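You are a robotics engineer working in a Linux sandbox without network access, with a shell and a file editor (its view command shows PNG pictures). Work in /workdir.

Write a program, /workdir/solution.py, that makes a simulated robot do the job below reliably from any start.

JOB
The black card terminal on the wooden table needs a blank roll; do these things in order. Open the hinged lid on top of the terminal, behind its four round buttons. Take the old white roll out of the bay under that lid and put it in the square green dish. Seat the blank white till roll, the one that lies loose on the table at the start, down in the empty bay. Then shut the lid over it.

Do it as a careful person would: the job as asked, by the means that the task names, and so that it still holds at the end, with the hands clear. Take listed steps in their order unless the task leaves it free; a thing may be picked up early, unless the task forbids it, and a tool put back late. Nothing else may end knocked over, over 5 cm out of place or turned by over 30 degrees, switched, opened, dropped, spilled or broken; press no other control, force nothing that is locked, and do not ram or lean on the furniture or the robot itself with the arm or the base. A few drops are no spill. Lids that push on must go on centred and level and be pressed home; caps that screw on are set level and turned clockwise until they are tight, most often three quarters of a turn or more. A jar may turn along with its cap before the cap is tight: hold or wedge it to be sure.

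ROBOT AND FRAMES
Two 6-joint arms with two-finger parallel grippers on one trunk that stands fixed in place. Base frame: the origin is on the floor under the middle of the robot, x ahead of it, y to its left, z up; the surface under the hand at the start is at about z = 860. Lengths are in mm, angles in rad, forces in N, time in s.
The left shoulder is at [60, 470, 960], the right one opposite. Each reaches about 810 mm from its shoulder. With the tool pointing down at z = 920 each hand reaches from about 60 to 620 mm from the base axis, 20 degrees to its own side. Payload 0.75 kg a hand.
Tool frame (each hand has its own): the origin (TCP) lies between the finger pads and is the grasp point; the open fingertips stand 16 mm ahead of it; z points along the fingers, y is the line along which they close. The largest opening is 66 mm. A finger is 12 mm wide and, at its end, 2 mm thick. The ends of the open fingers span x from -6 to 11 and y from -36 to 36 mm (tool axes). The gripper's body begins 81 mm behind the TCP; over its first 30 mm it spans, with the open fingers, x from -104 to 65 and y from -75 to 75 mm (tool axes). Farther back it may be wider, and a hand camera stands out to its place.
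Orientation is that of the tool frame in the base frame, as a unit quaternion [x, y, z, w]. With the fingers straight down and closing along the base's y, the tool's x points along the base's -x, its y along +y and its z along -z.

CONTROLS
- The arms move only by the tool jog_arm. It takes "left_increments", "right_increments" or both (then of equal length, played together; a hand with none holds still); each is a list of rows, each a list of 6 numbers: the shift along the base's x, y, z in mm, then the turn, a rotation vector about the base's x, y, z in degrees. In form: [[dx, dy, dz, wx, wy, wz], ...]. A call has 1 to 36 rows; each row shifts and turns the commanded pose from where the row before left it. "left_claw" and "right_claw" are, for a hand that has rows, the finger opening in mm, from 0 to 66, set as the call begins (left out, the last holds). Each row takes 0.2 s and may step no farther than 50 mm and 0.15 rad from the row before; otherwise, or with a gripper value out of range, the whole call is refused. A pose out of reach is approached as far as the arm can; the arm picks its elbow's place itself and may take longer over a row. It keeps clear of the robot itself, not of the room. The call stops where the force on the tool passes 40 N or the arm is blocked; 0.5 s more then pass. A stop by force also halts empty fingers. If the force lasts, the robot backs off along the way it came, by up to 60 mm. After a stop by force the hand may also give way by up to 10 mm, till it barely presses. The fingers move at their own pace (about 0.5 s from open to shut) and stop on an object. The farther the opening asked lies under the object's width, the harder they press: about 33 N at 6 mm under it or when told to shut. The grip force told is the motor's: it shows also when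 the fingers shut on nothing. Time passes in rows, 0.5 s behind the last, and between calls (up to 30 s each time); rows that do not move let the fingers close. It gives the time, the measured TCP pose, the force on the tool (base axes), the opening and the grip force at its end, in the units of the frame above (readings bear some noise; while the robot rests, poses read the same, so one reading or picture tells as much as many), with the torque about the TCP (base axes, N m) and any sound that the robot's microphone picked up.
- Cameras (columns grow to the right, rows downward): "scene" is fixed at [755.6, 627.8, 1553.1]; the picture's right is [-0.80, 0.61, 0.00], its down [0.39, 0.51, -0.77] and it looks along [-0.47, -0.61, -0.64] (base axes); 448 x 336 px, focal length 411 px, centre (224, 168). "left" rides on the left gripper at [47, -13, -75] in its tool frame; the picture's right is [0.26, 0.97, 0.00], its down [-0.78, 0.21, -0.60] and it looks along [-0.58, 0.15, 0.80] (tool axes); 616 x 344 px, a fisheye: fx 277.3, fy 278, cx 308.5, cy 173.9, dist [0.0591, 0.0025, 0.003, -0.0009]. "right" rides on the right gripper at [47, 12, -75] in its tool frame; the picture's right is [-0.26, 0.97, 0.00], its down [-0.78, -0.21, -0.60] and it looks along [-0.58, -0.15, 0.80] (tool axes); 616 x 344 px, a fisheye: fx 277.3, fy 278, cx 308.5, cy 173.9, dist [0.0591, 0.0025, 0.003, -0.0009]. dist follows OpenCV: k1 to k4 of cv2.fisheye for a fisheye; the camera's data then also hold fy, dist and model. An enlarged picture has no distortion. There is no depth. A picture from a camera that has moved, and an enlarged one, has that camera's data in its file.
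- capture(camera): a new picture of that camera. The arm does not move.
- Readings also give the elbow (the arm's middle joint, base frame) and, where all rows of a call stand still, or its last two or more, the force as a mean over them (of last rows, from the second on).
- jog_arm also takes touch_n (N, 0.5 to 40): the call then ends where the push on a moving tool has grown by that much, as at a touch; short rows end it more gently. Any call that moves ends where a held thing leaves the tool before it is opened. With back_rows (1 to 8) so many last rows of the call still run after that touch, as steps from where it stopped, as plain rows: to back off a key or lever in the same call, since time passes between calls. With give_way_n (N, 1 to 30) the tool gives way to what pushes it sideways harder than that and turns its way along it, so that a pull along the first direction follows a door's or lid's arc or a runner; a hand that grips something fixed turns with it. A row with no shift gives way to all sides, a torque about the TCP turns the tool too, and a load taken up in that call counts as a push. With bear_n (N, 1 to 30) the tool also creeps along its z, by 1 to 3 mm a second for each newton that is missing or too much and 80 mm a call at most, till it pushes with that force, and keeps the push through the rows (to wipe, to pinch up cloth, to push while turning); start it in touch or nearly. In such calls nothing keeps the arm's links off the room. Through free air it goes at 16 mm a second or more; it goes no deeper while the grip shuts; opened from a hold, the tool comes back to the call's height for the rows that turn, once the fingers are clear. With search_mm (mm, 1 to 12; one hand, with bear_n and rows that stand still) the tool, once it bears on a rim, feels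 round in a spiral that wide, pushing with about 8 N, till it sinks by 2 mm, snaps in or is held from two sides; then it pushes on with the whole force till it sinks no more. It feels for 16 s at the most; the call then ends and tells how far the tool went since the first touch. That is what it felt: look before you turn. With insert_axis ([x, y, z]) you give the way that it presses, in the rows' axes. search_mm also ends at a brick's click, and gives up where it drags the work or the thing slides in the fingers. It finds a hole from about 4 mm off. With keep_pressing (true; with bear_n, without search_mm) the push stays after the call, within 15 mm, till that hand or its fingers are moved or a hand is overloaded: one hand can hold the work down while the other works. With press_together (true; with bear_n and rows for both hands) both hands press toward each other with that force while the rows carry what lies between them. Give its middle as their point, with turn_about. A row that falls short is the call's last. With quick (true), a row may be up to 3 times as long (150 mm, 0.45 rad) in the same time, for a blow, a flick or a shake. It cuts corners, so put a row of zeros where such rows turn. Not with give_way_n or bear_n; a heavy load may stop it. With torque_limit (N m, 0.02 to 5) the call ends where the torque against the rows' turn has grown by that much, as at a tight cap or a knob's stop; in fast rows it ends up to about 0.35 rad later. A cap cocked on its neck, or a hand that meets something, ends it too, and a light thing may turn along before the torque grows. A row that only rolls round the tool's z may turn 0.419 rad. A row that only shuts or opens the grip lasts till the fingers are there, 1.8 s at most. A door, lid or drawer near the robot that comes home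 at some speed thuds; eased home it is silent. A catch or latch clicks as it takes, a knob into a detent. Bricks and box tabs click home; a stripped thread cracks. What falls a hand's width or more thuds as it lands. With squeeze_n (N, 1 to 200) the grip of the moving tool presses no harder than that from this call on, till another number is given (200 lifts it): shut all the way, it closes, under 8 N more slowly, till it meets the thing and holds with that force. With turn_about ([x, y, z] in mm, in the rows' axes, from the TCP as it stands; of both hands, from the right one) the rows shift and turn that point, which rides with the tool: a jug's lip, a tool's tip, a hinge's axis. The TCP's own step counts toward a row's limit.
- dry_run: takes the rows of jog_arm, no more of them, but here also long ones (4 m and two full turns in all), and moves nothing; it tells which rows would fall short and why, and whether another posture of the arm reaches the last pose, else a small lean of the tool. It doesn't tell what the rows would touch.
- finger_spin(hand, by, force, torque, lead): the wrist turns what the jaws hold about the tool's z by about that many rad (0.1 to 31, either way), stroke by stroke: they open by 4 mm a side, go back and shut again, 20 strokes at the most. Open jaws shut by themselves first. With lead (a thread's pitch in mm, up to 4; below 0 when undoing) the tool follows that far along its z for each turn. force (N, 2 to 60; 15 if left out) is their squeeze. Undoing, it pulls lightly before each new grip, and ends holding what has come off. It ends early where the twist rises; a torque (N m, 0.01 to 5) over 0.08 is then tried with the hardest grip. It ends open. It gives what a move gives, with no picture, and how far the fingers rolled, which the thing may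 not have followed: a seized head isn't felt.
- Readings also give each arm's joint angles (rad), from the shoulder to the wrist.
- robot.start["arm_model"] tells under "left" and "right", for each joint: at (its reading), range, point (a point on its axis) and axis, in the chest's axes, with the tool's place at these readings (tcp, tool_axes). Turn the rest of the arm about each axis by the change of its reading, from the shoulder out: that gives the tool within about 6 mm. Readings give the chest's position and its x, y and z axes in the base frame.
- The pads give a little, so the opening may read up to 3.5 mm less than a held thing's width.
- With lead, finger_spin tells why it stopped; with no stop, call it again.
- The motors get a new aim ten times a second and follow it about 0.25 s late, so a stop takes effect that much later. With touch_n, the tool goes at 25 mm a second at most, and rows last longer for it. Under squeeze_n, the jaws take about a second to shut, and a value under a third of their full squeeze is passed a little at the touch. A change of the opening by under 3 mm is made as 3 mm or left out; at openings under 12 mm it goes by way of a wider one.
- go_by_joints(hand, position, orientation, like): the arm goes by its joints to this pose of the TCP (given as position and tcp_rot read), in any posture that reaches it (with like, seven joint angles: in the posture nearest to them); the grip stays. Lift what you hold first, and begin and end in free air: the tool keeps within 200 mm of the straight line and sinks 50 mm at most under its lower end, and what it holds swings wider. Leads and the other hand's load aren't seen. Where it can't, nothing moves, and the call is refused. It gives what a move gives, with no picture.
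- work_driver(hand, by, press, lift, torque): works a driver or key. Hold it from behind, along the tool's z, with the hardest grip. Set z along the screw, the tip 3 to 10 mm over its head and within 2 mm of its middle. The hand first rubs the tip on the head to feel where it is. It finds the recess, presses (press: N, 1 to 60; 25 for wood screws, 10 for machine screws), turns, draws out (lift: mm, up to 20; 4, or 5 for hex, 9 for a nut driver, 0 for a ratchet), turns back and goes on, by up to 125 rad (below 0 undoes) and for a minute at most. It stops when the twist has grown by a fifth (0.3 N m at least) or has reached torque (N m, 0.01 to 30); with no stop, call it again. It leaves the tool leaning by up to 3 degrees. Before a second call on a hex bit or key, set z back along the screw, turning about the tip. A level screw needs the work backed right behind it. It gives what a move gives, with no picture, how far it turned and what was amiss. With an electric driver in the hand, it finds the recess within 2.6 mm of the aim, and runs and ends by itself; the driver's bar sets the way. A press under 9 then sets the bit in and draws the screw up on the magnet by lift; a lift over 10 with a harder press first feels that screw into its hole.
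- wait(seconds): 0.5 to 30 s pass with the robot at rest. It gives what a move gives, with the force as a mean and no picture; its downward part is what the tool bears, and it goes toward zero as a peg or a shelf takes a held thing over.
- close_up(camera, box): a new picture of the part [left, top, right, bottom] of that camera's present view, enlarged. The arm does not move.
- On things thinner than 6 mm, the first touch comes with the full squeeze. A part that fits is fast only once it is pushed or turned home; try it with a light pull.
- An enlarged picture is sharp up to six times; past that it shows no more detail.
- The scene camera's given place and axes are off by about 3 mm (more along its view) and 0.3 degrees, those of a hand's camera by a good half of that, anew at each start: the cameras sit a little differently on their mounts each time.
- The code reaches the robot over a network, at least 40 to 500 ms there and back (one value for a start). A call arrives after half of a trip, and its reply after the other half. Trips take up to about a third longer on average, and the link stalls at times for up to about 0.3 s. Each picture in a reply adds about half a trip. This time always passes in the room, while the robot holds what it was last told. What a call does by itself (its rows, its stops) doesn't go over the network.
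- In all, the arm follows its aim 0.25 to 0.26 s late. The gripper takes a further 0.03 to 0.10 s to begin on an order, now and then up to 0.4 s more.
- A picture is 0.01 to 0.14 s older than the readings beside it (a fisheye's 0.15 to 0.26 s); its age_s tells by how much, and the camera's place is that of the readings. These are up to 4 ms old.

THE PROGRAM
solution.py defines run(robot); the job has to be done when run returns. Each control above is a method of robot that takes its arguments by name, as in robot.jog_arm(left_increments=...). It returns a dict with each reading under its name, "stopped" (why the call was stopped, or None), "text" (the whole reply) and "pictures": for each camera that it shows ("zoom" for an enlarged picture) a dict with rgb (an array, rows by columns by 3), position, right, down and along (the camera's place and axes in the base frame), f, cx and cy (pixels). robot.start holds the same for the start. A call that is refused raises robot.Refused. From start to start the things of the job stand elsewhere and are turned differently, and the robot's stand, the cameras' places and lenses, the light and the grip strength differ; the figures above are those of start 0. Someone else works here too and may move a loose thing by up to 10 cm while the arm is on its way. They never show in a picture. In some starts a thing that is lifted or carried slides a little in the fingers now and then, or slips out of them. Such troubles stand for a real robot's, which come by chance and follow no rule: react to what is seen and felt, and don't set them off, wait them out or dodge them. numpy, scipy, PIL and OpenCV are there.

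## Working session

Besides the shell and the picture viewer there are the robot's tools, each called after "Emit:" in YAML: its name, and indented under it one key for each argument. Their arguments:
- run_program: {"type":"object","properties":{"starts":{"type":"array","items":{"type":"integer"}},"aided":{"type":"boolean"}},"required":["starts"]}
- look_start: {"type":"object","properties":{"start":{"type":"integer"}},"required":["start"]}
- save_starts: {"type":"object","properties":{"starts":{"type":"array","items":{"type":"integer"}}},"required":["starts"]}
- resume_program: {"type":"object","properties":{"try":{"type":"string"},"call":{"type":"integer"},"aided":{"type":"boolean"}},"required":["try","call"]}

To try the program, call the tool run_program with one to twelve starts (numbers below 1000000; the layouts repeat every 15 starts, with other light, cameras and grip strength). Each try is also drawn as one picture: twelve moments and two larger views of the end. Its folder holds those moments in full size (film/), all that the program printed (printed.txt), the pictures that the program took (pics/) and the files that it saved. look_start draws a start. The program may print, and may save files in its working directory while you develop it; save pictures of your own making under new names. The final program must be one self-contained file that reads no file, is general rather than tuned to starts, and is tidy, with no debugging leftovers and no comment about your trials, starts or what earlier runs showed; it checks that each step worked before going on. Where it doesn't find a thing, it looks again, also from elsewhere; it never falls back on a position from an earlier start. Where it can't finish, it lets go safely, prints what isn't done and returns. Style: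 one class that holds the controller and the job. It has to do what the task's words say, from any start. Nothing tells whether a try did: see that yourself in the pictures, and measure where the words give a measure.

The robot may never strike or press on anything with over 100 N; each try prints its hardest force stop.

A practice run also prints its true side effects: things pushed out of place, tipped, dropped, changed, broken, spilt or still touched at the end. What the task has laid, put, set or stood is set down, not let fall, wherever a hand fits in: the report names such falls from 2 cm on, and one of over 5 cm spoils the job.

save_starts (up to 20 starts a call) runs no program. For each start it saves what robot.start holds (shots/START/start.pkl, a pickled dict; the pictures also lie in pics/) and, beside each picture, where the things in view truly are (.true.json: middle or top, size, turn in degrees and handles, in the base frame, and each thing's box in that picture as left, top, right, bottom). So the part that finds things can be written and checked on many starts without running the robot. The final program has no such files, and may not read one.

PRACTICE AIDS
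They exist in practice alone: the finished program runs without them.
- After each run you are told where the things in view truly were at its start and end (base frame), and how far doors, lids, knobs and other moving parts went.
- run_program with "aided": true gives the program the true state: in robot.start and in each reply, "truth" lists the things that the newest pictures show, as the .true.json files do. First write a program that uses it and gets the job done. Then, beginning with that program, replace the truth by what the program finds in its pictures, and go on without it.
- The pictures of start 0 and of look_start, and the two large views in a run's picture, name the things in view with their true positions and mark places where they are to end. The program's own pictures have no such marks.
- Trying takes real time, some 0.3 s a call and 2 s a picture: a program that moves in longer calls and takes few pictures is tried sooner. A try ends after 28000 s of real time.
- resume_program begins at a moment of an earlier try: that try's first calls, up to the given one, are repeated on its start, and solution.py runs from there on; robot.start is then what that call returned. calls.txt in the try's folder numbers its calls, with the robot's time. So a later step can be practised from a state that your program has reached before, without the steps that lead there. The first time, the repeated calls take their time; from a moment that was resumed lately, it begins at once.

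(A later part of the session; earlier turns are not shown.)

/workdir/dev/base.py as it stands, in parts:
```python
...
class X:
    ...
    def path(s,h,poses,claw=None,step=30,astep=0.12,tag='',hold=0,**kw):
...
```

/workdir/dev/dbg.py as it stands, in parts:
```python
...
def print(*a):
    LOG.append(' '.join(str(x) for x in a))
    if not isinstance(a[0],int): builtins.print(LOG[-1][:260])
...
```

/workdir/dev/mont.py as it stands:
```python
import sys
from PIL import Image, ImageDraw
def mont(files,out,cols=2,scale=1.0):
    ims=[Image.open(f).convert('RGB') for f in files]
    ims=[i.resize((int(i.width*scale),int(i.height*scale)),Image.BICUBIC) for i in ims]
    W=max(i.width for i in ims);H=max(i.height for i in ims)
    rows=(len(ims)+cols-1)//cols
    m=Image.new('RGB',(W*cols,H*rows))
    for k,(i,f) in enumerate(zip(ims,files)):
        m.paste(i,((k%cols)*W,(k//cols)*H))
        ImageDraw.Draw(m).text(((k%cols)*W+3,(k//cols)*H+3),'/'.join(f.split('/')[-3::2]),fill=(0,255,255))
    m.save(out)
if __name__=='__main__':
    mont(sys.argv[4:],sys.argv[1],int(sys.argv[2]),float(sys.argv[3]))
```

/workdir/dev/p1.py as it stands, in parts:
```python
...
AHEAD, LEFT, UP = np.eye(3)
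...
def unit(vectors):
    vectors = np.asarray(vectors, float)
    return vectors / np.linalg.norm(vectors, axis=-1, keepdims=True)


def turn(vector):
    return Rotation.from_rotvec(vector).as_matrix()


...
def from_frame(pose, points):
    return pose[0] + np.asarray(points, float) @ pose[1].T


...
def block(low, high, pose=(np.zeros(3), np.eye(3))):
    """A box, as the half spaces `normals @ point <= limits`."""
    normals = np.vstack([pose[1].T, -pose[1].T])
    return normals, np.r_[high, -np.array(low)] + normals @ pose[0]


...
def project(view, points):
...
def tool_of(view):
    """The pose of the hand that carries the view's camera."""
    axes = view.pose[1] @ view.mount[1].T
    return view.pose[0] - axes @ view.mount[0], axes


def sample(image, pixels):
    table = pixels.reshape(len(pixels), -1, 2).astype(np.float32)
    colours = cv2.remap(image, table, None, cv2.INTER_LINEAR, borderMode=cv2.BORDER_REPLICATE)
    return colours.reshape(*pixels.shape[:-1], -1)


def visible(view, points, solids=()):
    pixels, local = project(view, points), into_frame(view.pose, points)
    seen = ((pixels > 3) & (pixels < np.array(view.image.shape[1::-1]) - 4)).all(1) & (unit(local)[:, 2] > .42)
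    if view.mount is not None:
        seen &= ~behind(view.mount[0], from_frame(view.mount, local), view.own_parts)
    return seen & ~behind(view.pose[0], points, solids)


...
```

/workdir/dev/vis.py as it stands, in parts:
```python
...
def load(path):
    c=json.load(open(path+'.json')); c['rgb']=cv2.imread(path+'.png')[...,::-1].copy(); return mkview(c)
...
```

```bash
cd /workdir; for s in 1 4 10; do echo "== $s"; grep -v ' arc \| roll ' runs/009_start$s/log.txt | cut -c1-175 | head -$([ $s = 1 ] && echo 50 || echo 24); done; grep 'arc' runs/009_start1/log.txt | cut -c1-150
```

```text
== 1
7 sight left dp [ 7.  -1.4  6. ] dR [-2.   1.1  2.1] [156.0, 0.91]
11 at handle [-30.8  52.9 120.3] F [-13.0, 8.0, 1.5] w 44.0 (-0.0, [425.0, -30.0], -90.0, '')
22 released [ 75.3  46.3 184.4] F [-0.6, 0.0, 0.5] w 30.3 (97.3, [425.0, -29.0], -90.0, '')
28 plan left [ 24.  -41.6 -39.9]
30 sight left dp [ 1.8 -4.4  2.2] dR [-2.1  2.2  1.5] [192.0, 0.97]
40 above [ 5.2 -0.2  5.7]
42 half [-0.6 -0.2  2.9]
44 down [0.6 0.1 0.9]
44 down [0.6 0.1 0.9] [12.7, -14.0, 2.9]
47 held left True [-0.1  1.1 -0. ] [-0.5  0.   0.2] 47.7
49 lifted [-65.7  57.  158.8] F [15.3, -16.0, 4.6] w 47.7 (97.3, [425.0, -29.0], -90.0, [([430.0, 85.0, 990.0], 1), ([397.0, -297.0, 880.0], 0)])
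52 held left True [-0.  -0.1  0.1] [ 0.   0.1 -0. ] 47.7
55 set [ 0.6 -1.2  0.1] [-0.6, 1.4, 8.8]
56 set [-95.6 162.3  52.6] F [-0.6, 1.4, 8.8] w 47.7 (97.3, [425.0, -29.0], -90.0, [([400.0, 190.0, 884.0], 0), ([397.0, -297.0, 880.0], 0)])
64 plan right [12.  26.2 52.7]
66 sight right dp [1.2 1.6 1.7] dR [ 0.4 -2.1  2.8] [192.0, 0.99]
76 above [-0.5 -1.6  1.1]
77 down [-3.  -0.3 -2.4]
78 down [1.6 0.5 2.2] [-11.7, -5.6, -1.8]
81 held right True [-0.6 -0.6 -0.5] [ 0.9  0.2 -0.2] 48.8
83 lifted [ -38.1 -297.1  112.8] F [-1.0, 0.7, -7.4] w 48.8 (97.3, [425.0, -29.0], -90.0, [([400.0, 190.0, 884.0], 0), ([457.0, -277.0, 949.0], 1)])
86 held right True [ 0.1  0.  -0.1] [ 0.   0.1 -0. ] 48.8
89 set [ 0.1 -0.   0.8] [5.1, 7.3, 14.9]
90 set [-131.7  -86.9   93.8] F [5.1, 7.3, 14.9] w 48.8 (97.3, [425.0, -29.0], -90.0, [([400.0, 190.0, 884.0], 0), ([362.0, -67.0, 930.0], 0)])
96 plan left [ 24.  -60.7 -41.6]
98 sight left dp [ 1.9 -4.9  2.4] dR [-2.   2.3  1.4] [161.0, 0.82]
108 above [0.4 0.6 1.4]
109 down [ 0.7 -0.2  1.7]
109 down [ 0.7 -0.2  1.7] [11.2, -22.3, 4.3]
112 held left True [-0.8  1.   0.4] [-0.4 -0.2  0.2] 48.1
  STOP 113 stopped in row 8 (left hand): the held thing left the tool; the commanded pose is now the measured one [] [9.2, -17.1, 6.9] [-1.8, -0.9, 0.0]
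114 lifted [-135.   -93.1  146.6] F [9.2, -17.1, 6.9] w 0.0 (97.3, [425.0, -29.0], -90.0, [([400.0, 190.0, 884.0], 0), ([362.0, -66.0, 930.0], 0)])
117 held left False [0. 0. 0.] [0. 0. 0.] 0.0
120 set [-0.  -0.2 -3.8] [2.0, -3.1, 4.9]
121 set [ 0.1 -1.5 83.8] F [2.0, -3.1, 4.9] w 0.0 (97.3, [425.0, -29.0], -90.0, [([400.0, 190.0, 884.0], 0), ([362.0, -66.0, 930.0], 0)])
129 sight left dp [ 6.2 -1.5  4.9] dR [-2.1  1.1  2.3] [166.0, 0.83]
139 at handle [ 79.6  48.4 187.3] F [-17.1, 8.1, 0.9] w 43.7 (97.3, [425.0, -29.0], -90.0, '')
  SOUND 147 heard: thud
150 released [-36.9  49.2 121.5] F [-10.3, 6.6, 0.6] w 30.3 (-0.0, [425.0, -29.0], -89.0, '')
== 4
7 sight left dp [ 1.4 -7.7 -2.7] dR [ 1.8 -0.1 -1.5] [181.0, 0.91]
11 at handle [-30.7  52.1 120.8] F [-13.9, 11.2, 1.3] w 44.0 (-0.0, [425.0, -80.0], -90.0, '')
22 released [ 83.5  53.3 183.7] F [-9.6, 5.7, 2.8] w 30.1 (96.5, [434.0, -93.0], -85.0, '')
28 plan left [ 30.  -36.9 -36.9]
30 sight left dp [ 8.  -7.7  4.5] dR [ 1.1 -1.   0.4] [164.0, 0.98]
40 above [ 1.4 -0.3  2.5]
41 half [-0.3 -0.6  4. ]
43 down [ 0.4 -0.7  1.6]
43 down [ 0.4 -0.7  1.6] [23.0, -28.2, 5.1]
46 held left True [ 0.4  1.  -0.9] [-0.2  0.2  0.1] 47.5
  STOP 47 stopped in row 5 (left hand): the held thing left the tool; the commanded pose is now the measured one [] [2.0, -2.2, 2.1] [1.3, 0.8, 3.0]
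48 lifted [ -5.1   5.  128.7] F [2.0, -2.2, 2.1] w 0.0 (96.5, [434.0, -93.0], -85.0, [([500.0, -30.0, 918.0], 0), ([316.0, -349.0, 880.0], 0)])
  STOP 49 None ['the arm can: row 3 (row 3: joint 3 at its end (1 is at the shoulder); short by 20.0 mm and 0.017 rad)'] [-3.2, 4.0, -4.1] [1.6, 1.8, 3.0]
51 held left False [0. 0. 0.] [0. 0. 0.] 0.0
54 set [-1.1  0.4 -4.5] [-0.8, 1.3, 5.2]
55 set [-67.2 246.7  48. ] F [-0.8, 1.3, 5.2] w 0.0 (96.5, [434.0, -93.0], -85.0, [([500.0, -30.0, 918.0], 0), ([316.0, -349.0, 880.0], 0)])
63 plan right [12.  23.5 45.6]
65 sight right dp [ 3.9 -3.7  1.3] dR [ 1.2 -0.8  2. ] [195.0, 1.0]
75 above [ 0.6  1.4 -0.1]
76 down [-0.1 -0.8  2.1]
77 down [ 0.1  0.7 -0.6] [-4.9, -4.0, 2.0]
80 held right True [ 0.3  1.3 -0.4] [ 0.1  0.2 -0. ] 47.9
82 lifted [-205.4 -295.7  113.9] F [1.8, 1.5, -10.2] w 47.9 (96.5, [434.0, -93.0], -85.0, [([500.0, -30.0, 918.0], 0), ([318.0, -348.0, 953.0], 0)])
85 held right True [ 1.6 -0.1  0.1] [ 0.2 -1.6 -0. ] 47.5
== 10
7 sight left dp [-2.6 -6.6  3.2] dR [-0.4 -0.1 -0.4] [168.0, 0.95]
11 at handle [-30.   53.1 119.9] F [-16.0, 9.4, 1.2] w 44.1 (-0.0, [475.0, -30.0], -90.0, '')
22 released [ 80.6  51.5 181.8] F [-19.5, 7.9, 2.3] w 30.2 (96.9, [476.0, -30.0], -89.0, '')
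28 plan left [ 28.5 -41.5 -26.3]
30 sight left dp [-0.3 -2.8  1.4] dR [0.  0.7 0. ] [178.0, 0.98]
40 above [ 1.3 -0.5 -0.3]
41 half [-0.6 -1.6  4.8]
43 down [ 1.3  1.1 -3.4]
44 down [-0.5  2.  -1.9] [-10.5, 9.8, -6.0]
47 held left True [-3.1 -0.7 -5.2] [-0.1  0.   0.1] 47.7
49 lifted [-66.6  58.7 157.9] F [18.3, -16.5, 3.9] w 47.7 (96.9, [476.0, -30.0], -89.0, [([481.0, 81.0, 991.0], 0), ([424.0, -320.0, 880.0], 0)])
52 held left True [ 2.2 -0.   4. ] [-0.1 -3.3  0. ] 47.3
55 set [ 0.4 -0.6  1.9] [0.6, 1.9, 10.3]
56 set [-30.6 226.5  56.3] F [0.6, 1.9, 10.3] w 47.3 (96.9, [476.0, -30.0], -89.0, [([515.0, 249.0, 884.0], 0), ([424.0, -320.0, 880.0], 0)])
64 plan right [12.  21.7 48.4]
66 sight right dp [ 6.6 -1.8 -3.5] dR [-1.8 -1.6  0. ] [191.0, 1.0]
76 above [-2.6  1.1 -0.8]
77 down [-2.1 -1.3 -1.5]
77 down [-2.1 -1.3 -1.5] [3.4, 1.4, 6.4]
80 held right True [-0.1  1.  -0.7] [ 0.2  0.3 -0. ] 47.3
  STOP 81 stopped in row 7 (right hand): the held thing left the tool; the commanded pose is now the measured one [] [-3.2, 0.8, -3.5] [-1.4, -1.1, -1.2]
82 lifted [-117.5 -341.   106.7] F [-1.4, -1.1, -1.2] w 0.0 (96.9, [476.0, -30.0], -89.0, [([515.0, 249.0, 884.0], 0), ([423.0, -321.0, 880.0], 0)])
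85 held right False [0. 0. 0.] [0. 0. 0.] 0.0
88 set [-0.1  0.6 -2.5] [-2.8, -2.7, 1.8]
14 arc 24 [-18.2  51.3 151.7] F [-2.0, -1.5, -7.6] w 9.2 (23.8, [425.0, -29.0], -90.0, '')
16 arc 49 [  9.6  50.8 176.8] F [-9.6, 5.2, 0.9] w 8.9 (49.8, [425.0, -29.0], -90.0, '')
18 arc 74 [ 41.4  47.9 186.6] F [-18.3, 6.3, 0.7] w 8.5 (73.6, [425.0, -29.0], -90.0, '')
20 arc 99 [ 74.8  46.  184.9] F [-17.4, 4.9, 2.6] w 8.5 (97.2, [425.0, -29.0], -90.0, '')
142 arc 73 [ 43.6  51.  190.5] F [19.4, -9.0, -0.7] w 14.1 (71.4, [425.0, -29.0], -90.0, '')
144 arc 48 [  7.2  52.6 179.7] F [19.2, -4.7, -0.1] w 15.5 (46.3, [425.0, -29.0], -90.0, '')
146 arc 22 [-19.8  54.  151.9] F [9.1, -1.7, 0.3] w 10.7 (21.6, [425.0, -29.0], -89.0, '')
148 arc -3 [-31.9  54.2 122.1] F [-14.4, 12.0, 0.2] w 9.6 (-0.0, [425.0, -29.0], -89.0, '')
```

```bash
cd /workdir; for s in 4 2 10; do grep 'arc' runs/009_start$s/log.txt | head -4 | cut -c1-150; done; python3 dev/mont.py m.png 3 1 $(ls runs/009_start2/pics/*scene.png | tail -1) $(ls runs/009_start2/pics/*zoom.png | tail -2) $(ls runs/009_start4/pics/*scene.png | sed -n '5,6p') $(ls runs/009_start4/pics/*zoom.png | sed -n '2p')
```

```text
14 arc 24 [-16.1  53.  152.1] F [-0.3, -0.8, -8.8] w 9.2 (22.3, [425.0, -79.0], -90.0, '')
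16 arc 49 [ 12.2  53.7 177.6] F [-14.6, 9.8, 0.0] w 8.7 (48.7, [424.0, -79.0], -90.0, '')
18 arc 74 [ 40.8  50.6 186.9] F [-24.7, 20.3, 2.1] w 8.0 (70.0, [427.0, -83.0], -88.0, '')
20 arc 99 [ 79.5  52.2 185.7] F [-15.3, 12.4, 5.3] w 8.1 (95.6, [434.0, -93.0], -85.0, '')
14 arc 24 [-15.5  52.3 153.7] F [-3.4, -0.2, -9.0] w 9.4 (24.1, [425.0, 70.0], -90.0, '')
16 arc 49 [ 11.5  52.5 177.6] F [-16.5, 4.6, 1.2] w 9.4 (48.5, [425.0, 70.0], -90.0, '')
18 arc 74 [ 44.1  50.8 187.4] F [-18.0, 5.9, 2.2] w 8.2 (72.8, [425.0, 70.0], -90.0, '')
20 arc 99 [ 79.9  52.8 185.9] F [-17.8, 10.3, 5.3] w 8.6 (97.0, [426.0, 69.0], -90.0, '')
14 arc 24 [-17.3  50.8 152.9] F [-3.6, -4.6, -8.2] w 8.4 (24.7, [475.0, -30.0], -90.0, '')
16 arc 49 [  9.5  51.1 177.3] F [-16.6, 5.8, 0.9] w 8.2 (49.5, [475.0, -29.0], -90.0, '')
18 arc 74 [ 40.6  48.4 187.7] F [-18.7, 6.8, 0.2] w 8.0 (72.3, [475.0, -29.0], -90.0, '')
20 arc 99 [ 76.4  48.8 185.7] F [-22.6, 12.1, 5.2] w 8.4 (96.8, [476.0, -30.0], -89.0, '')
```

View /workdir/m.png

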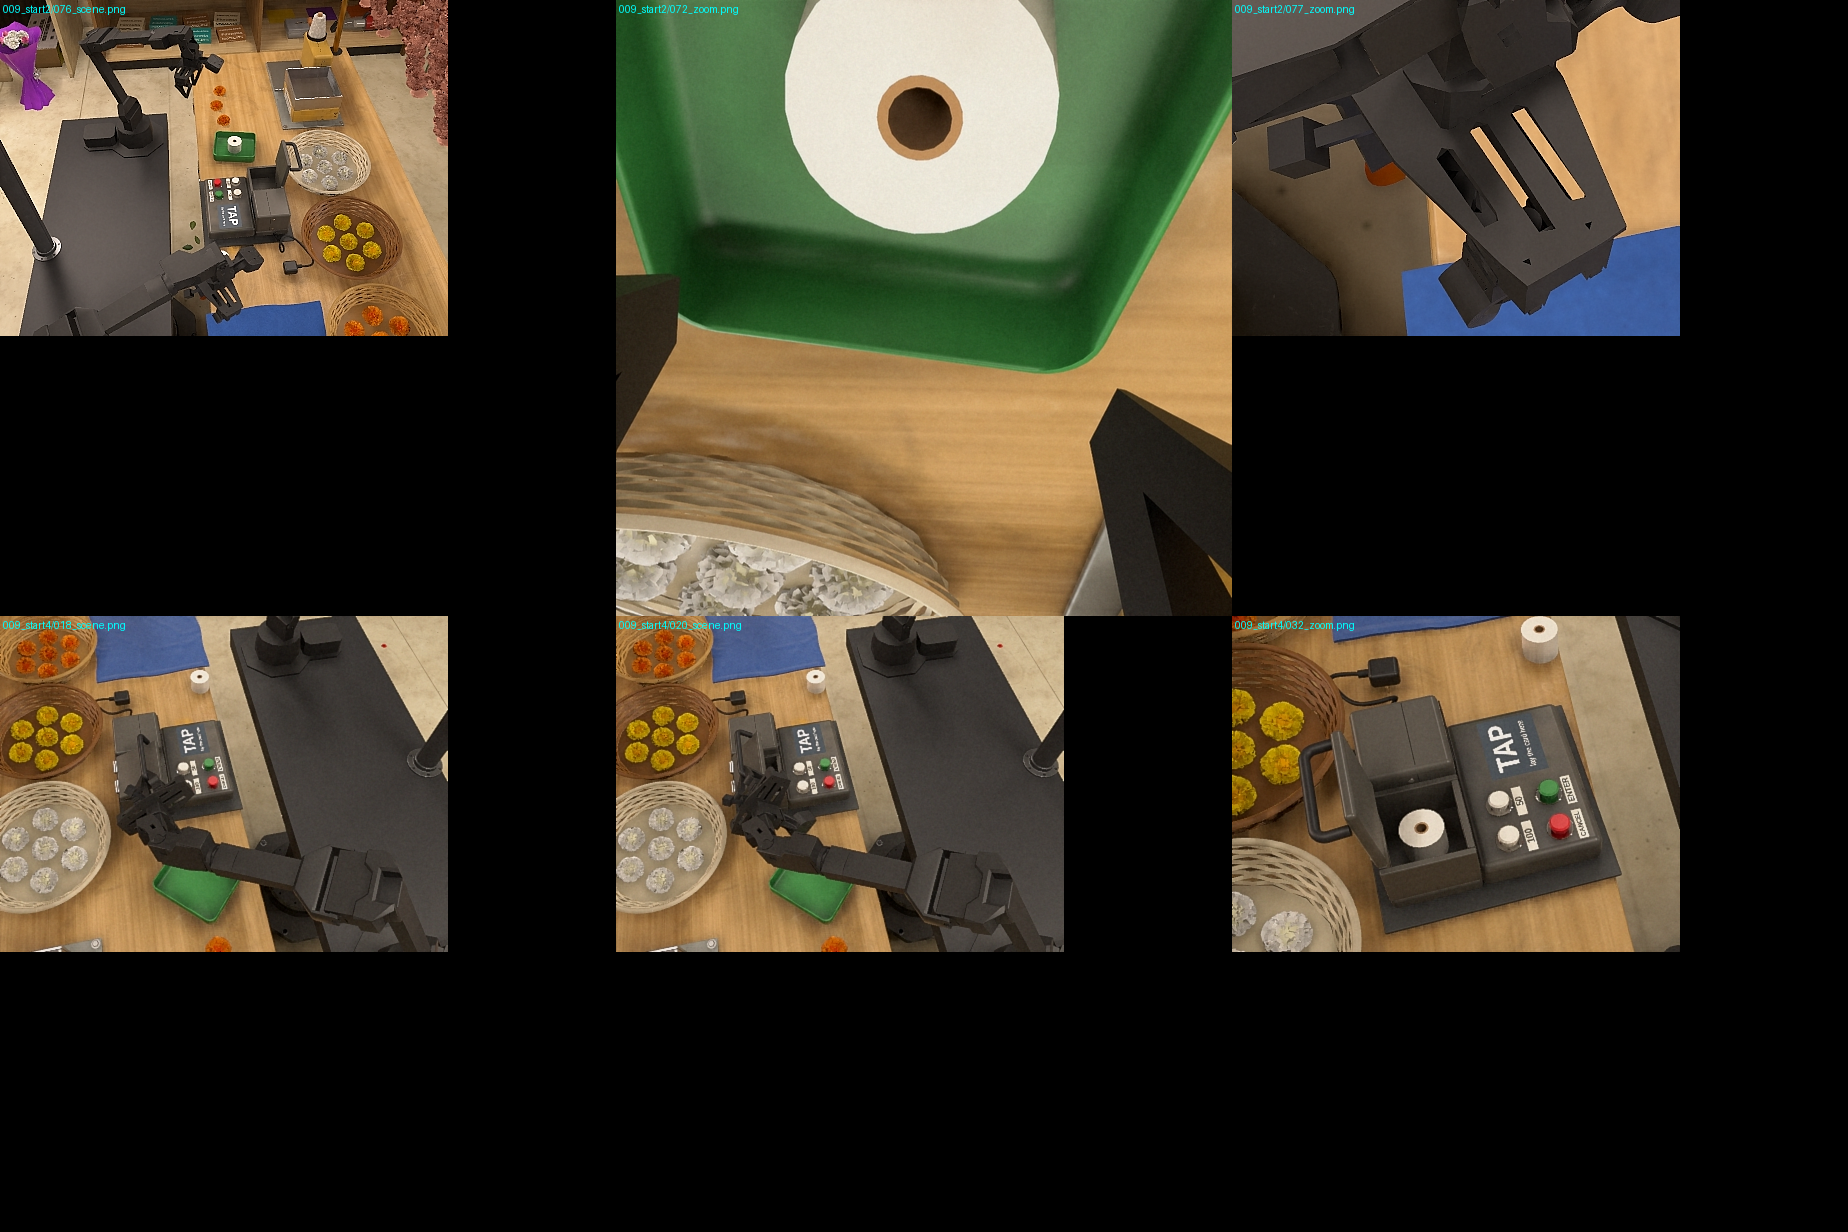

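```bash
cd /workdir; cat > dev/lidfit.py <<'EOF'
import pickle,sys,glob
sys.path.insert(0,'/workdir/dev')
from p1 import *
np.set_printoptions(precision=2, suppress=True, linewidth=200)
def lid_scores(view, terminal, angles, g=(-83,47,34,6,52.5,104)):
    x,y,h,r,hx,hz=g
    bar=[((x,t,h),LEFT) for t in np.linspace(-y+12,y-12,14)]
    posts=[((x,s*y,t),UP) for s in (1,-1) for t in np.linspace(7,h-11,5)]
    pts,dirs=map(np.array,zip(*bar,*posts))
    grey=np.log(view.image.astype(np.float32).mean(-1)+12)
    out=[]
    for a in angles:
        lid=from_frame(terminal,[hx,0,hz]),terminal[1]@turn(a*LEFT)
        P=from_frame(lid,pts); n=unit(np.cross(dirs@lid[1].T,P-view.pose[0]))
        seen=visible(view,P,[block((-104,-52,-11),(0,52,1.5),lid)])
        prof=sample(grey,project(view,P[:,None]+np.array([-r-1.5,-r+1.5,r-1.5,r+1.5])[:,None]*n[:,None]))[...,0]
        rise=np.stack([prof[:,0]-prof[:,1],prof[:,3]-prof[:,2]])
        s=(rise/(np.abs(rise)+.15))
        s=np.where(s>0,s,-.3*s)
        out.append(((s.mean(0)+s.min(0))/2*seen).sum()/len(P))
    return np.array(out)
def data(pat='runs/*/log.pkl'):
    for f in sorted(glob.glob(pat)):
        if int(f.split('/')[1][:3])<8: continue
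        for n,tag,v,pose,truth in pickle.load(open(f,'rb'))[1]:
            v.image=v.image.astype(np.float32)
            yield f.split('/')[1],n,tag,v,pose,truth
if __name__=='__main__':
    A=np.arange(-4,106,.5)
    for f,n,tag,v,pose,truth in data():
        if v.camera=='right' or (v.camera=='left' and abs(tool_of(v)[1][2,2])>.7): continue
        s=lid_scores(v,pose,np.radians(A)); k=s.argmax(); rest=s[np.abs(A-A[k])>6]
        print(f,n,tag,truth,'est',A[k],round(s[k],2),'next',round(rest.max(),2))
EOF
python3 dev/lidfit.py; python3 - <<'EOF'
import pickle
print([pickle.load(open(f'/workdir/shots/{i}/start.pkl','rb'))['pictures']['scene']['position'].round().astype(int).tolist() for i in range(15)])
EOF
```

```text
008_start0 4 terminal -0.0 est -0.5 0.51 next 0.48
008_start0 9 sight -0.0 est -4.0 0.46 next 0.2
008_start0 29 terminal 96.7 est 93.5 0.46 next 0.31
008_start0 127 sight 96.7 est -3.5 0.26 next 0.14
008_start0 154 terminal -0.0 est 2.5 0.5 next 0.4
009_start1 4 terminal -0.0 est -1.5 0.56 next 0.37
009_start1 7 sight -0.0 est -1.0 0.52 next 0.12
009_start1 27 terminal 97.3 est 97.0 0.51 next 0.4
009_start1 129 sight 97.3 est -4.0 0.14 next 0.11
009_start1 154 terminal -0.0 est -1.0 0.54 next 0.35
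009_start10 4 terminal -0.0 est 1.0 0.51 next 0.5
009_start10 7 sight -0.0 est -3.0 0.45 next 0.11
009_start10 27 terminal 96.9 est 97.0 0.37 next 0.37
009_start2 4 terminal -0.0 est 0.5 0.59 next 0.28
009_start2 7 sight -0.0 est -3.5 0.27 next 0.13
009_start2 27 terminal 97.0 est 97.5 0.59 next 0.3
009_start4 4 terminal -0.0 est 1.0 0.48 next 0.2
009_start4 7 sight -0.0 est -1.5 0.35 next 0.07
009_start4 27 terminal 96.5 est 97.0 0.31 next 0.26
009_start4 132 sight 96.5 est -3.5 0.22 next 0.09
009_start4 158 terminal 30.9 est 31.0 0.51 next 0.37
[[756, 628, 1553], [657, 706, 1940], [278, -824, 2092], [791, 758, 1886], [425, 507, 1738], [541, 606, 1677], [406, 731, 2117], [514, 588, 1674], [231, -761, 2119], [577, 735, 1979], [821, 558, 1605], [795, 615, 1590], [1031, 1194, 2120], [132, -553, 1823], [576, 900, 1843]]
```

```bash
cd /workdir; ls; ls dev; wc -l dev/*.py; cat dev/mk.sh; cat dev/p1.py
```

```text
dev
m.png
m2.png
m_left.png
m_right.png
m_scene.png
pics
runs
shots
solution.py
start0
ba.pkl
ba.py
base.py
calib.py
cam.py
dbg.py
e1.py
e2.py
e3.py
e4.py
e5.py
kin.py
lidfit.py
mk.sh
model.pkl
mont.py
opt.py
opt2.py
opt3.py
p1.py
p2.py
t.py
vis.py
   42 dev/ba.py
   51 dev/base.py
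   34 dev/calib.py
   23 dev/cam.py
   46 dev/dbg.py
   21 dev/e1.py
   43 dev/e2.py
   30 dev/e3.py
   22 dev/e4.py
   28 dev/e5.py
   23 dev/kin.py
   33 dev/lidfit.py
   14 dev/mont.py
   34 dev/opt.py
   54 dev/opt2.py
   22 dev/opt3.py
  387 dev/p1.py
  389 dev/p2.py
   13 dev/t.py
  118 dev/vis.py
 1427 total
cd /workdir; cat dev/p1.py dev/p2.py dev/dbg.py $1 > solution.py; python3 -c "import solution"
"""Changes the paper roll of the card terminal.

Lengths are in mm and angles in rad. A pose is a pair (position, axes), the axes being the
columns of a matrix. The scene camera tells roughly where things are. Before each close
move the hand's camera is fitted to the thing's known edges, which tells how far the hand
truly lies from where its motors read it.
"""
from types import SimpleNamespace as Record

import cv2
import numpy as np
from scipy.optimize import least_squares
from scipy.spatial.transform import Rotation

AHEAD, LEFT, UP = np.eye(3)
TABLE = 860.0
SIDE = {"left": 1, "right": -1}

# The terminal, from the table under the middle of its bay; x runs from the buttons to the hinge.
DECK, BUTTON_TOP, BAY_FLOOR, BAY_RIM = 51.2, 63.7, 38.0, 92.5
BUTTONS = {"red": [(-152.3, 25)], "green": [(-152.3, -25)], "white": [(-92.3, 25), (-92.3, -25)]}
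HINGE = np.array([52.5, 0, 104])
HANDLE_POST = np.array([-83, 46, 20])       # from the hinge, with the lid shut
LID_OPEN = np.radians(99)
SHELF = np.array([-135, -92, 50])         # a flat spot of the deck that both hands reach

ROLL_RADIUS, CORE_RADIUS, ROLL_HEIGHT = 25.0, 7.8, 40.0
DISH_SIZE, DISH_FLOOR = (150, 125), 4.0

JOINTS = [0, 1, 3, 4, 5, 6]                 # the readings hold one entry that is no joint
FRICTION = np.array([3.5, 18, 11, 3, 6, 2]) * 1e-3  # by how much each joint trails its aim
PINCH = np.array([8, 0, 16])                # where the fingertips meet a roll, in the tool's frame
LEAST_ELBOW_BEND = .5                       # straighter than this, the arm is hard to steer
WIDE_OPEN = 66

GREY, RED, GREEN, BLUE = (.33, .34, .33), (1, -1, 0), (-1, 1, 0), (0, .3, .7)


# ---------------------------------------------------------------- geometry

def unit(vectors):
    vectors = np.asarray(vectors, float)
    return vectors / np.linalg.norm(vectors, axis=-1, keepdims=True)


def turn(vector):
    return Rotation.from_rotvec(vector).as_matrix()


def turn_between(start, end):
    return Rotation.from_matrix(end @ start.T).as_rotvec()


def axes_along(z, x_towards):
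    y = unit(np.cross(z, x_towards))
    return np.column_stack([np.cross(y, unit(z)), y, unit(z)])


def from_frame(pose, points):
    return pose[0] + np.asarray(points, float) @ pose[1].T


def into_frame(pose, points):
    return (np.asarray(points, float) - pose[0]) @ pose[1]


def shifted(pose, by):
    return pose[0] + by, pose[1]


def between(start, end, step):
    """Evenly spaced poses after `start`, up to `end`."""
    shift, twist = end[0] - start[0], turn_between(start[1], end[1])
    count = int(max(np.linalg.norm(shift), 300 * np.linalg.norm(twist)) / step) + 1
    return [(start[0] + shift * part, turn(twist * part) @ start[1])
            for part in np.arange(1, count + 1) / count]


def block(low, high, pose=(np.zeros(3), np.eye(3))):
    """A box, as the half spaces `normals @ point <= limits`."""
    normals = np.vstack([pose[1].T, -pose[1].T])
    return normals, np.r_[high, -np.array(low)] + normals @ pose[0]


def behind(eye, points, solids):
    """Which points one of the convex solids hides from the eye."""
    hidden = np.zeros(len(points), bool)
    for normals, limits in solids:
        rate = (points - eye) @ normals.T
        crossing = (limits - normals @ eye) / np.where(rate == 0, 1e-9, rate)
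        hidden |= np.where(rate < 0, crossing, 0).max(1) < np.where(rate >= 0, crossing, 1).min(1).clip(max=1)
    return hidden


def finger_solids(width):
    """The two fingers in the tool's frame, with a margin."""
    return [(np.array([[0, 0, 1], [0, -side, 0], [0, side, .46], [-1, 0, .42], [1, 0, .3], [0, 0, -1]]),
             np.array([16, -width / 2, width / 2 + 9.4, 6.2, 15.3, 90]) + 2.5) for side in (1, -1)]


def hand_points(width):
    """Points on the outer edges of the fingers, their rail and the camera housings, in the tool's frame."""
    lines = [[(-25, -75, -81), (15, -75, -81), (15, 75, -81), (-25, 75, -81), (-25, -75, -81)],
             [(44, -22, -72), (62, -22, -82), (62, 22, -82), (44, 22, -72)],
             [(-106, -21, -92), (-125, -21, -120), (-125, 21, -120), (-106, 21, -92), (-106, -21, -92)]]
    for side in (1, -1):
        lines += [[(tip, side * (width / 2 + 2), 16), (waist, side * (width / 2 + 26), -36),
                   (base, side * (width / 2 + 28), -60)] for tip, waist, base in ((.5, -21, -30), (10.5, 21, 26))]
    return np.vstack([np.linspace(start, end, 10) for line in lines for start, end in zip(line, line[1:])])


def clearance(points, solids):
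    return min((points @ normals.T - limits).max(1).min() for normals, limits in solids)


def roll_grip(top, heading, lean, depth):
    """The pose that pinches a standing roll `depth` under its top, the fingers leaning towards `heading`."""
    way = turn(heading * UP) @ AHEAD
    axes = axes_along(np.sin(lean) * way - np.cos(lean) * UP, -way)
    return top - depth * UP - axes @ PINCH, axes


# ---------------------------------------------------------------- arm kinematics

def forward(arm, angles):
    """The tool's pose at these joint angles, and its Jacobian."""
    origin, axes, points, directions = np.zeros(3), np.eye(3), [], []
    for point, turned, axis in zip(arm.points, turn(arm.axes * (angles - arm.at)[:, None]), arm.axes):
        points.append(origin + axes @ point)
        directions.append(axes @ axis)
        origin, axes = origin + axes @ (point - turned @ point), axes @ turned
    position = origin + axes @ arm.tool[0]
    jacobian = np.hstack([np.cross(directions, position - np.array(points)), 200 * np.array(directions)]).T
    return (position, axes @ arm.tool[1]), jacobian


def inverse(arm, pose, angles):
    """The joint angles near `angles` that come nearest to the pose, and by how much they miss it."""
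    for _ in range(60):
        reached, jacobian = forward(arm, angles)
        miss = np.r_[pose[0] - reached[0], 200 * turn_between(reached[1], pose[1])]
        if np.linalg.norm(miss) < .02:
            break
        step = np.linalg.solve(jacobian.T @ jacobian + 50 * np.eye(6), jacobian.T @ miss)
        angles = np.clip(angles + step / max(1, 5 * np.abs(step).max()), *arm.limits)
    return angles, np.linalg.norm(miss)


# ---------------------------------------------------------------- pictures

def camera_pose(picture):
    left, _, right = np.linalg.svd(np.column_stack([picture["right"], picture["down"], picture["along"]]))
    return np.array(picture["position"], float), left @ right


def project(view, points):
    x, y, z = np.moveaxis(into_frame(view.pose, points), -1, 0)
    if view.distortion is None:
        scale = 1 / np.maximum(z, 1e-3)
    else:
        radius = np.maximum(np.hypot(x, y), 1e-9)
        angle = np.arctan2(radius, z)
        scale = angle * np.polyval([*view.distortion[::-1], 1], angle ** 2) / radius
    return view.centre + view.focal * np.stack([x * scale, y * scale], -1)


def displaced(view, change, pivot=None):
    """The view with its camera shifted and turned by `change` (about the pivot, else about itself)."""
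    pivot = view.pose[0] if pivot is None else pivot
    turned = turn(change[3:])
    pose = pivot + turned @ (view.pose[0] - pivot) + change[:3], turned @ view.pose[1]
    return Record(**{**vars(view), "pose": pose})


def tool_of(view):
    """The pose of the hand that carries the view's camera."""
    axes = view.pose[1] @ view.mount[1].T
    return view.pose[0] - axes @ view.mount[0], axes


def sample(image, pixels):
    table = pixels.reshape(len(pixels), -1, 2).astype(np.float32)
    colours = cv2.remap(image, table, None, cv2.INTER_LINEAR, borderMode=cv2.BORDER_REPLICATE)
    return colours.reshape(*pixels.shape[:-1], -1)


def visible(view, points, solids=()):
    pixels, local = project(view, points), into_frame(view.pose, points)
    seen = ((pixels > 3) & (pixels < np.array(view.image.shape[1::-1]) - 4)).all(1) & (unit(local)[:, 2] > .42)
    if view.mount is not None:
        seen &= ~behind(view.mount[0], from_frame(view.mount, local), view.own_parts)
    return seen & ~behind(view.pose[0], points, solids)


def plan_view(view, middle, reach, cell=2.0):
    """The picture as seen from above on the level through `middle`: points, colours, and which are seen."""
    steps = np.arange(-reach, reach + cell / 2, cell)
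    points = middle + np.stack([*np.meshgrid(steps, steps), np.zeros((len(steps),) * 2)], -1)
    seen = visible(view, points.reshape(-1, 3)).reshape(points.shape[:2])
    return points, sample(view.image, project(view, points)), seen


def peaks(score, count, least):
    """Rows and columns of the highest local maxima."""
    rows, columns = np.nonzero((score >= cv2.dilate(score, np.ones((15, 15)))) & (score > least))
    order = np.argsort(-score[rows, columns])[:count]
    return list(zip(rows[order], columns[order]))


# ---------------------------------------------------------------- edge models
# An edge point is a row of: place (3), level normal (3), the mix of colours that rises along the
# normal (3), and whether it shows only from the side that the normal points to (1).

def outline(corners, height, colour, count=5, closed=True):
    corners = np.array(corners, float)
    sides = zip(corners, np.roll(corners, -1, 0) if closed else corners[1:])
    return np.array([[*(start + (end - start) * part), height, *np.cross(UP, unit([*(end - start), 0])), *colour, 0]
                     for start, end in sides for part in (np.arange(count) + .5) / count])


def rectangle(x0, x1, y0, y1):
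    return [(x0, y0), (x1, y0), (x1, y1), (x0, y1)]


def ring(middle, radius, colour, count=24, far_half=True):
    angles = np.arange(count) * 2 * np.pi / count
    outward = np.column_stack([np.cos(angles), np.sin(angles), 0 * angles])
    return np.array([[*(middle + radius * way), *-way, *colour, far_half] for way in outward])


def terminal_edges():
    """Buttons, their labels, the card pad with its letters, and the mat."""
    edges = [outline(rectangle(-161.9, -92.1, -151.4, -61.8), DECK, (-1, 0, 1), 8),
             outline(rectangle(-212.1, 68, -190.1, 80.2), 5.5, (-.6, -.4, 0), 14)]
    for stroke in ([(-107.6, -92.7), (-103.5, -92.7), (-103.5, -70), (-107.6, -70)],
                   [(-107.6, -78.5), (-129.9, -78.5), (-129.9, -84.3), (-107.6, -84.3)],
                   [(-129.9, -116.8), (-103.5, -107.2), (-103.5, -100.5), (-129.9, -90.9)],
                   [(-103.5, -132), (-103.5, -120.1), (-129.9, -120.1), (-129.9, -125.6)]):
        edges.append(outline(stroke, DECK, GREY, 3, closed=False))
    for name, colour in (("red", RED), ("green", GREEN), ("white", GREY)):
        for x, y in BUTTONS[name]:
            edges.append(ring(np.array([x, y, BUTTON_TOP]), 12, colour))
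            edges.append(outline(rectangle(x - 29.7, x - 18.3, y - 20.1, y + 20.1), DECK, GREY))
    return np.vstack(edges)


def terminal_solids(pose, lid_angle):
    lid = from_frame(pose, HINGE), pose[1] @ turn(lid_angle * LEFT)
    solids = [block((-190, -163, 0), (-52, 57, DECK - 2), pose), block((-54, -163, 0), (56, -52, 112), pose),
              block((-54, -54, 0), (56, 56, BAY_RIM + 2), pose),
              block((-106, -54, -13), (2, 54, 4), lid), block((-91, -55, 0), (-75, 55, 42), lid)]
    return solids + [block((x - 11, y - 11, 0), (x + 11, y + 11, BUTTON_TOP - 3), pose)
                     for spots in BUTTONS.values() for x, y in spots]


def roll_edges(top):
    return np.vstack([ring(top, ROLL_RADIUS, BLUE, 64, False), ring(top, CORE_RADIUS, -np.array(BLUE), 32, False)])


def placed(pose, edges):
    return np.column_stack([from_frame(pose, edges[:, :3]), edges[:, 3:6] @ pose[1].T, edges[:, 6:]])


def edges_in_view(view, edges, solids):
    rays = unit(edges[:, :3] - view.pose[0])
    facing = (edges[:, 9] == 0) | ((rays * edges[:, 3:6]).sum(1) < .08)
    return edges[visible(view, edges[:, :3], solids) & facing & (rays[:, 2] < -.2)]


def edges_in_picture(view, edges):
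    """Pixel, tangent and normal of each edge point."""
    points, normals = edges[:, :3], edges[:, 3:6]
    pixels = project(view, points)
    tangents = unit(project(view, points + np.cross(normals, UP)) - pixels)
    across = tangents @ [[0, 1], [-1, 0]]
    return pixels, tangents, across * np.sign(((project(view, points + normals) - pixels) * across).sum(1))[:, None]


def trace(view, edges, reach):
    """Where, within `reach` pixels along its normal, each edge truly lies, and whether it was found."""
    pixels, tangents, normals = edges_in_picture(view, edges)
    steps = np.arange(-reach - 1.5, reach + 1.51, .5)
    strips = pixels[:, None] + steps[:, None] * normals[:, None]
    profile = sum(np.einsum("nsc,nc->ns", sample(view.image, strips + side * tangents[:, None]), edges[:, 6:9])
                  for side in (-1, 0, 1)) / 3
    slope, steps = (profile[:, 4:] - profile[:, :-4]) / 2, steps[3:-3]
    crest = (slope[:, 1:-1] >= slope[:, :-2]) & (slope[:, 1:-1] > slope[:, 2:])
    rows, best = np.arange(len(edges)), np.argmax(crest * slope[:, 1:-1] * np.exp(-.5 * (steps / reach) ** 2), 1)
    before, top, after = (slope[rows, best + k] for k in range(3))
    offsets = steps[best] + .25 * np.clip((before - after) / np.minimum(before - 2 * top + after, -1e-6), -1, 1)
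    return pixels + offsets[:, None] * normals, normals, crest[rows, best] & (top > 2.5)


def swivelled(view, edges, span):
    """The view with its camera turned, by up to `span`, to where the edges match the picture best."""
    image, step = cv2.GaussianBlur(view.image, (0, 0), view.focal[0] / 200), view.focal[0] / 160
    turns = np.stack(np.meshgrid(*[np.arange(-span, span, 1 / 160)] * 2), -1).reshape(-1, 2)
    results = []
    for roll in np.radians([0, -2, 2, -4, 4, -6, 6]):
        rolled = displaced(view, np.r_[0, 0, 0, roll * view.pose[1][:, 2]])
        pixels, _, normals = edges_in_picture(rolled, edges)
        rates = [(project(displaced(rolled, np.r_[0, 0, 0, .01 * axis]), edges[:, :3]) - pixels) / .01
                 for axis in rolled.pose[1].T[:2]]
        tried = pixels[:, None] + np.einsum("tk,knp->ntp", turns, rates)
        rise = sample(image, tried + step * normals[:, None]) - sample(image, tried - step * normals[:, None])
        rise = np.einsum("ntc,nc->nt", rise, edges[:, 6:9])
        score = (rise / (np.abs(rise) + 15)).mean(0)
        results.append((score.max(), displaced(rolled, np.r_[0, 0, 0, rolled.pose[1][:, :2] @ turns[score.argmax()]])))
    return max(results, key=lambda result: result[0])[1]


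def register(view, edges, solids, spread, span=0.0, pivot=None):
    """Moves the view's camera till the model's edges lie on those of the picture.

    `spread` tells how far it may be expected to shift and turn. Gives the moved view, the
    number of edge points that then agree, and their share of those in view.
    """
    change, scale = np.zeros(6), max(1, view.focal[0] / 400)
    if span and len(in_view := edges_in_view(view, edges, solids)):
        change[3:] = turn_between(view.pose[1], swivelled(view, in_view, span).pose[1])
    for reach in scale * np.array([7, 5, 3.5, 2.5, 2]):
        moved = displaced(view, change, pivot)
        in_view = edges_in_view(moved, edges, solids)
        if len(in_view) < 12:
            return view, 0, 0.0
        targets, normals, found = trace(moved, in_view, reach)

        def misses(guess):
            pixels = project(displaced(view, guess, pivot), in_view[found, :3])
            return np.r_[((pixels - targets[found]) * normals[found]).sum(1), .5 * scale * guess / spread]

        fit = least_squares(misses, change, loss="cauchy", f_scale=reach / 4, x_scale=spread)
        change = fit.x
    agreeing = int((np.abs(fit.fun[:-6]) < scale).sum())
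    return displaced(view, change, pivot), agreeing, agreeing / len(in_view)


# ---------------------------------------------------------------- finding things

def terminal_guesses(view):
    """Poses at which a red, a green and two white spots lie like the terminal's buttons, the best first."""
    points, colours, seen = plan_view(view, np.array([450, 0, TABLE + BUTTON_TOP]), 450)
    red, green, blue = np.moveaxis(colours, -1, 0)
    tints = {"red": red - 2 * np.maximum(green, blue) + np.minimum(green, blue),
             "green": 2 * (green - np.maximum(red, blue)), "white": colours.min(-1)}
    spots = {name: (cv2.GaussianBlur(tint.clip(0), (0, 0), 2.5) - cv2.GaussianBlur(tint.clip(0), (0, 0), 9)) * seen
             for name, tint in tints.items()}
    guesses = []
    for row, column in peaks(spots["red"], 12, 5):
        tried = []
        for yaw in np.radians(np.arange(-180, 180, 1.5)):
            axes = turn(yaw * UP)
            origin = points[row, column] - axes @ [*BUTTONS["red"][0], BUTTON_TOP]
            scores = [sample(spots[name], (from_frame((origin, axes), [[[x, y, 0]]]) - points[0, 0])[..., :2] / 2).item()
                      for name in spots for x, y in BUTTONS[name]]
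            tried.append((np.prod(np.clip(scores, 0, None)) ** .25, (origin, axes)))
        guesses.append(max(tried, key=lambda guess: guess[0]))
    return [pose for score, pose in sorted(guesses, key=lambda guess: -guess[0])[:3] if score > 8]


def roll_guesses(view, middle, reach, count=3):
    """Points on the level of `middle` that look like a white disc with a dark core, the best first."""
    points, colours, seen = plan_view(view, middle, reach)
    white = cv2.GaussianBlur(colours.min(-1), (0, 0), .8)
    ways = [np.round(8.5 * np.array([np.cos(angle), np.sin(angle)])).astype(int) for angle in np.arange(16) * np.pi / 8]
    around = np.sort([np.where(np.roll(seen, way, (0, 1)), np.roll(white, way, (0, 1)), 255) for way in ways], 0)
    shown = sum(np.roll(seen, way, (0, 1)).astype(int) for way in ways)
    core = cv2.GaussianBlur(colours[..., 1], (0, 0), 1.8)
    score = (around[1] - core - .5 * (around[7] - around[1])) / (around[1] + 40) * (seen & (shown >= 10))
    return [points[row, column] for row, column in peaks(score.astype(np.float32), count, .12)]


def dish_guess(view, middle, reach):
    """The middle of the green oblong that fits the picture best, and the share of it that shows green."""
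    points, colours, seen = plan_view(view, np.array([*middle[:2], TABLE + 22]), reach, 4.0)
    red, green, blue = np.moveaxis(colours, -1, 0)
    is_green = seen & (green > 1.12 * np.maximum(red, blue) + 4)
    is_wood = seen & (red > 1.15 * blue + 10) & (red > green) & (red > 90)
    evidence = is_green.astype(np.float32) - is_wood
    results = []
    for yaw in range(0, 180, 6):
        shape = cv2.fillConvexPoly(np.zeros((57, 57), np.float32), np.int32(16 * cv2.boxPoints(
            ((28, 28), (DISH_SIZE[0] / 4, DISH_SIZE[1] / 4), yaw))), 1, shift=4)
        score = cv2.filter2D(evidence, -1, shape / shape.sum(), borderType=cv2.BORDER_CONSTANT)
        results.append((score.max(), points[score > score.max() - .01].mean(0)))
    share, point = max(results, key=lambda result: result[0])
    return np.array([*point[:2], TABLE + DISH_FLOOR]), share
```

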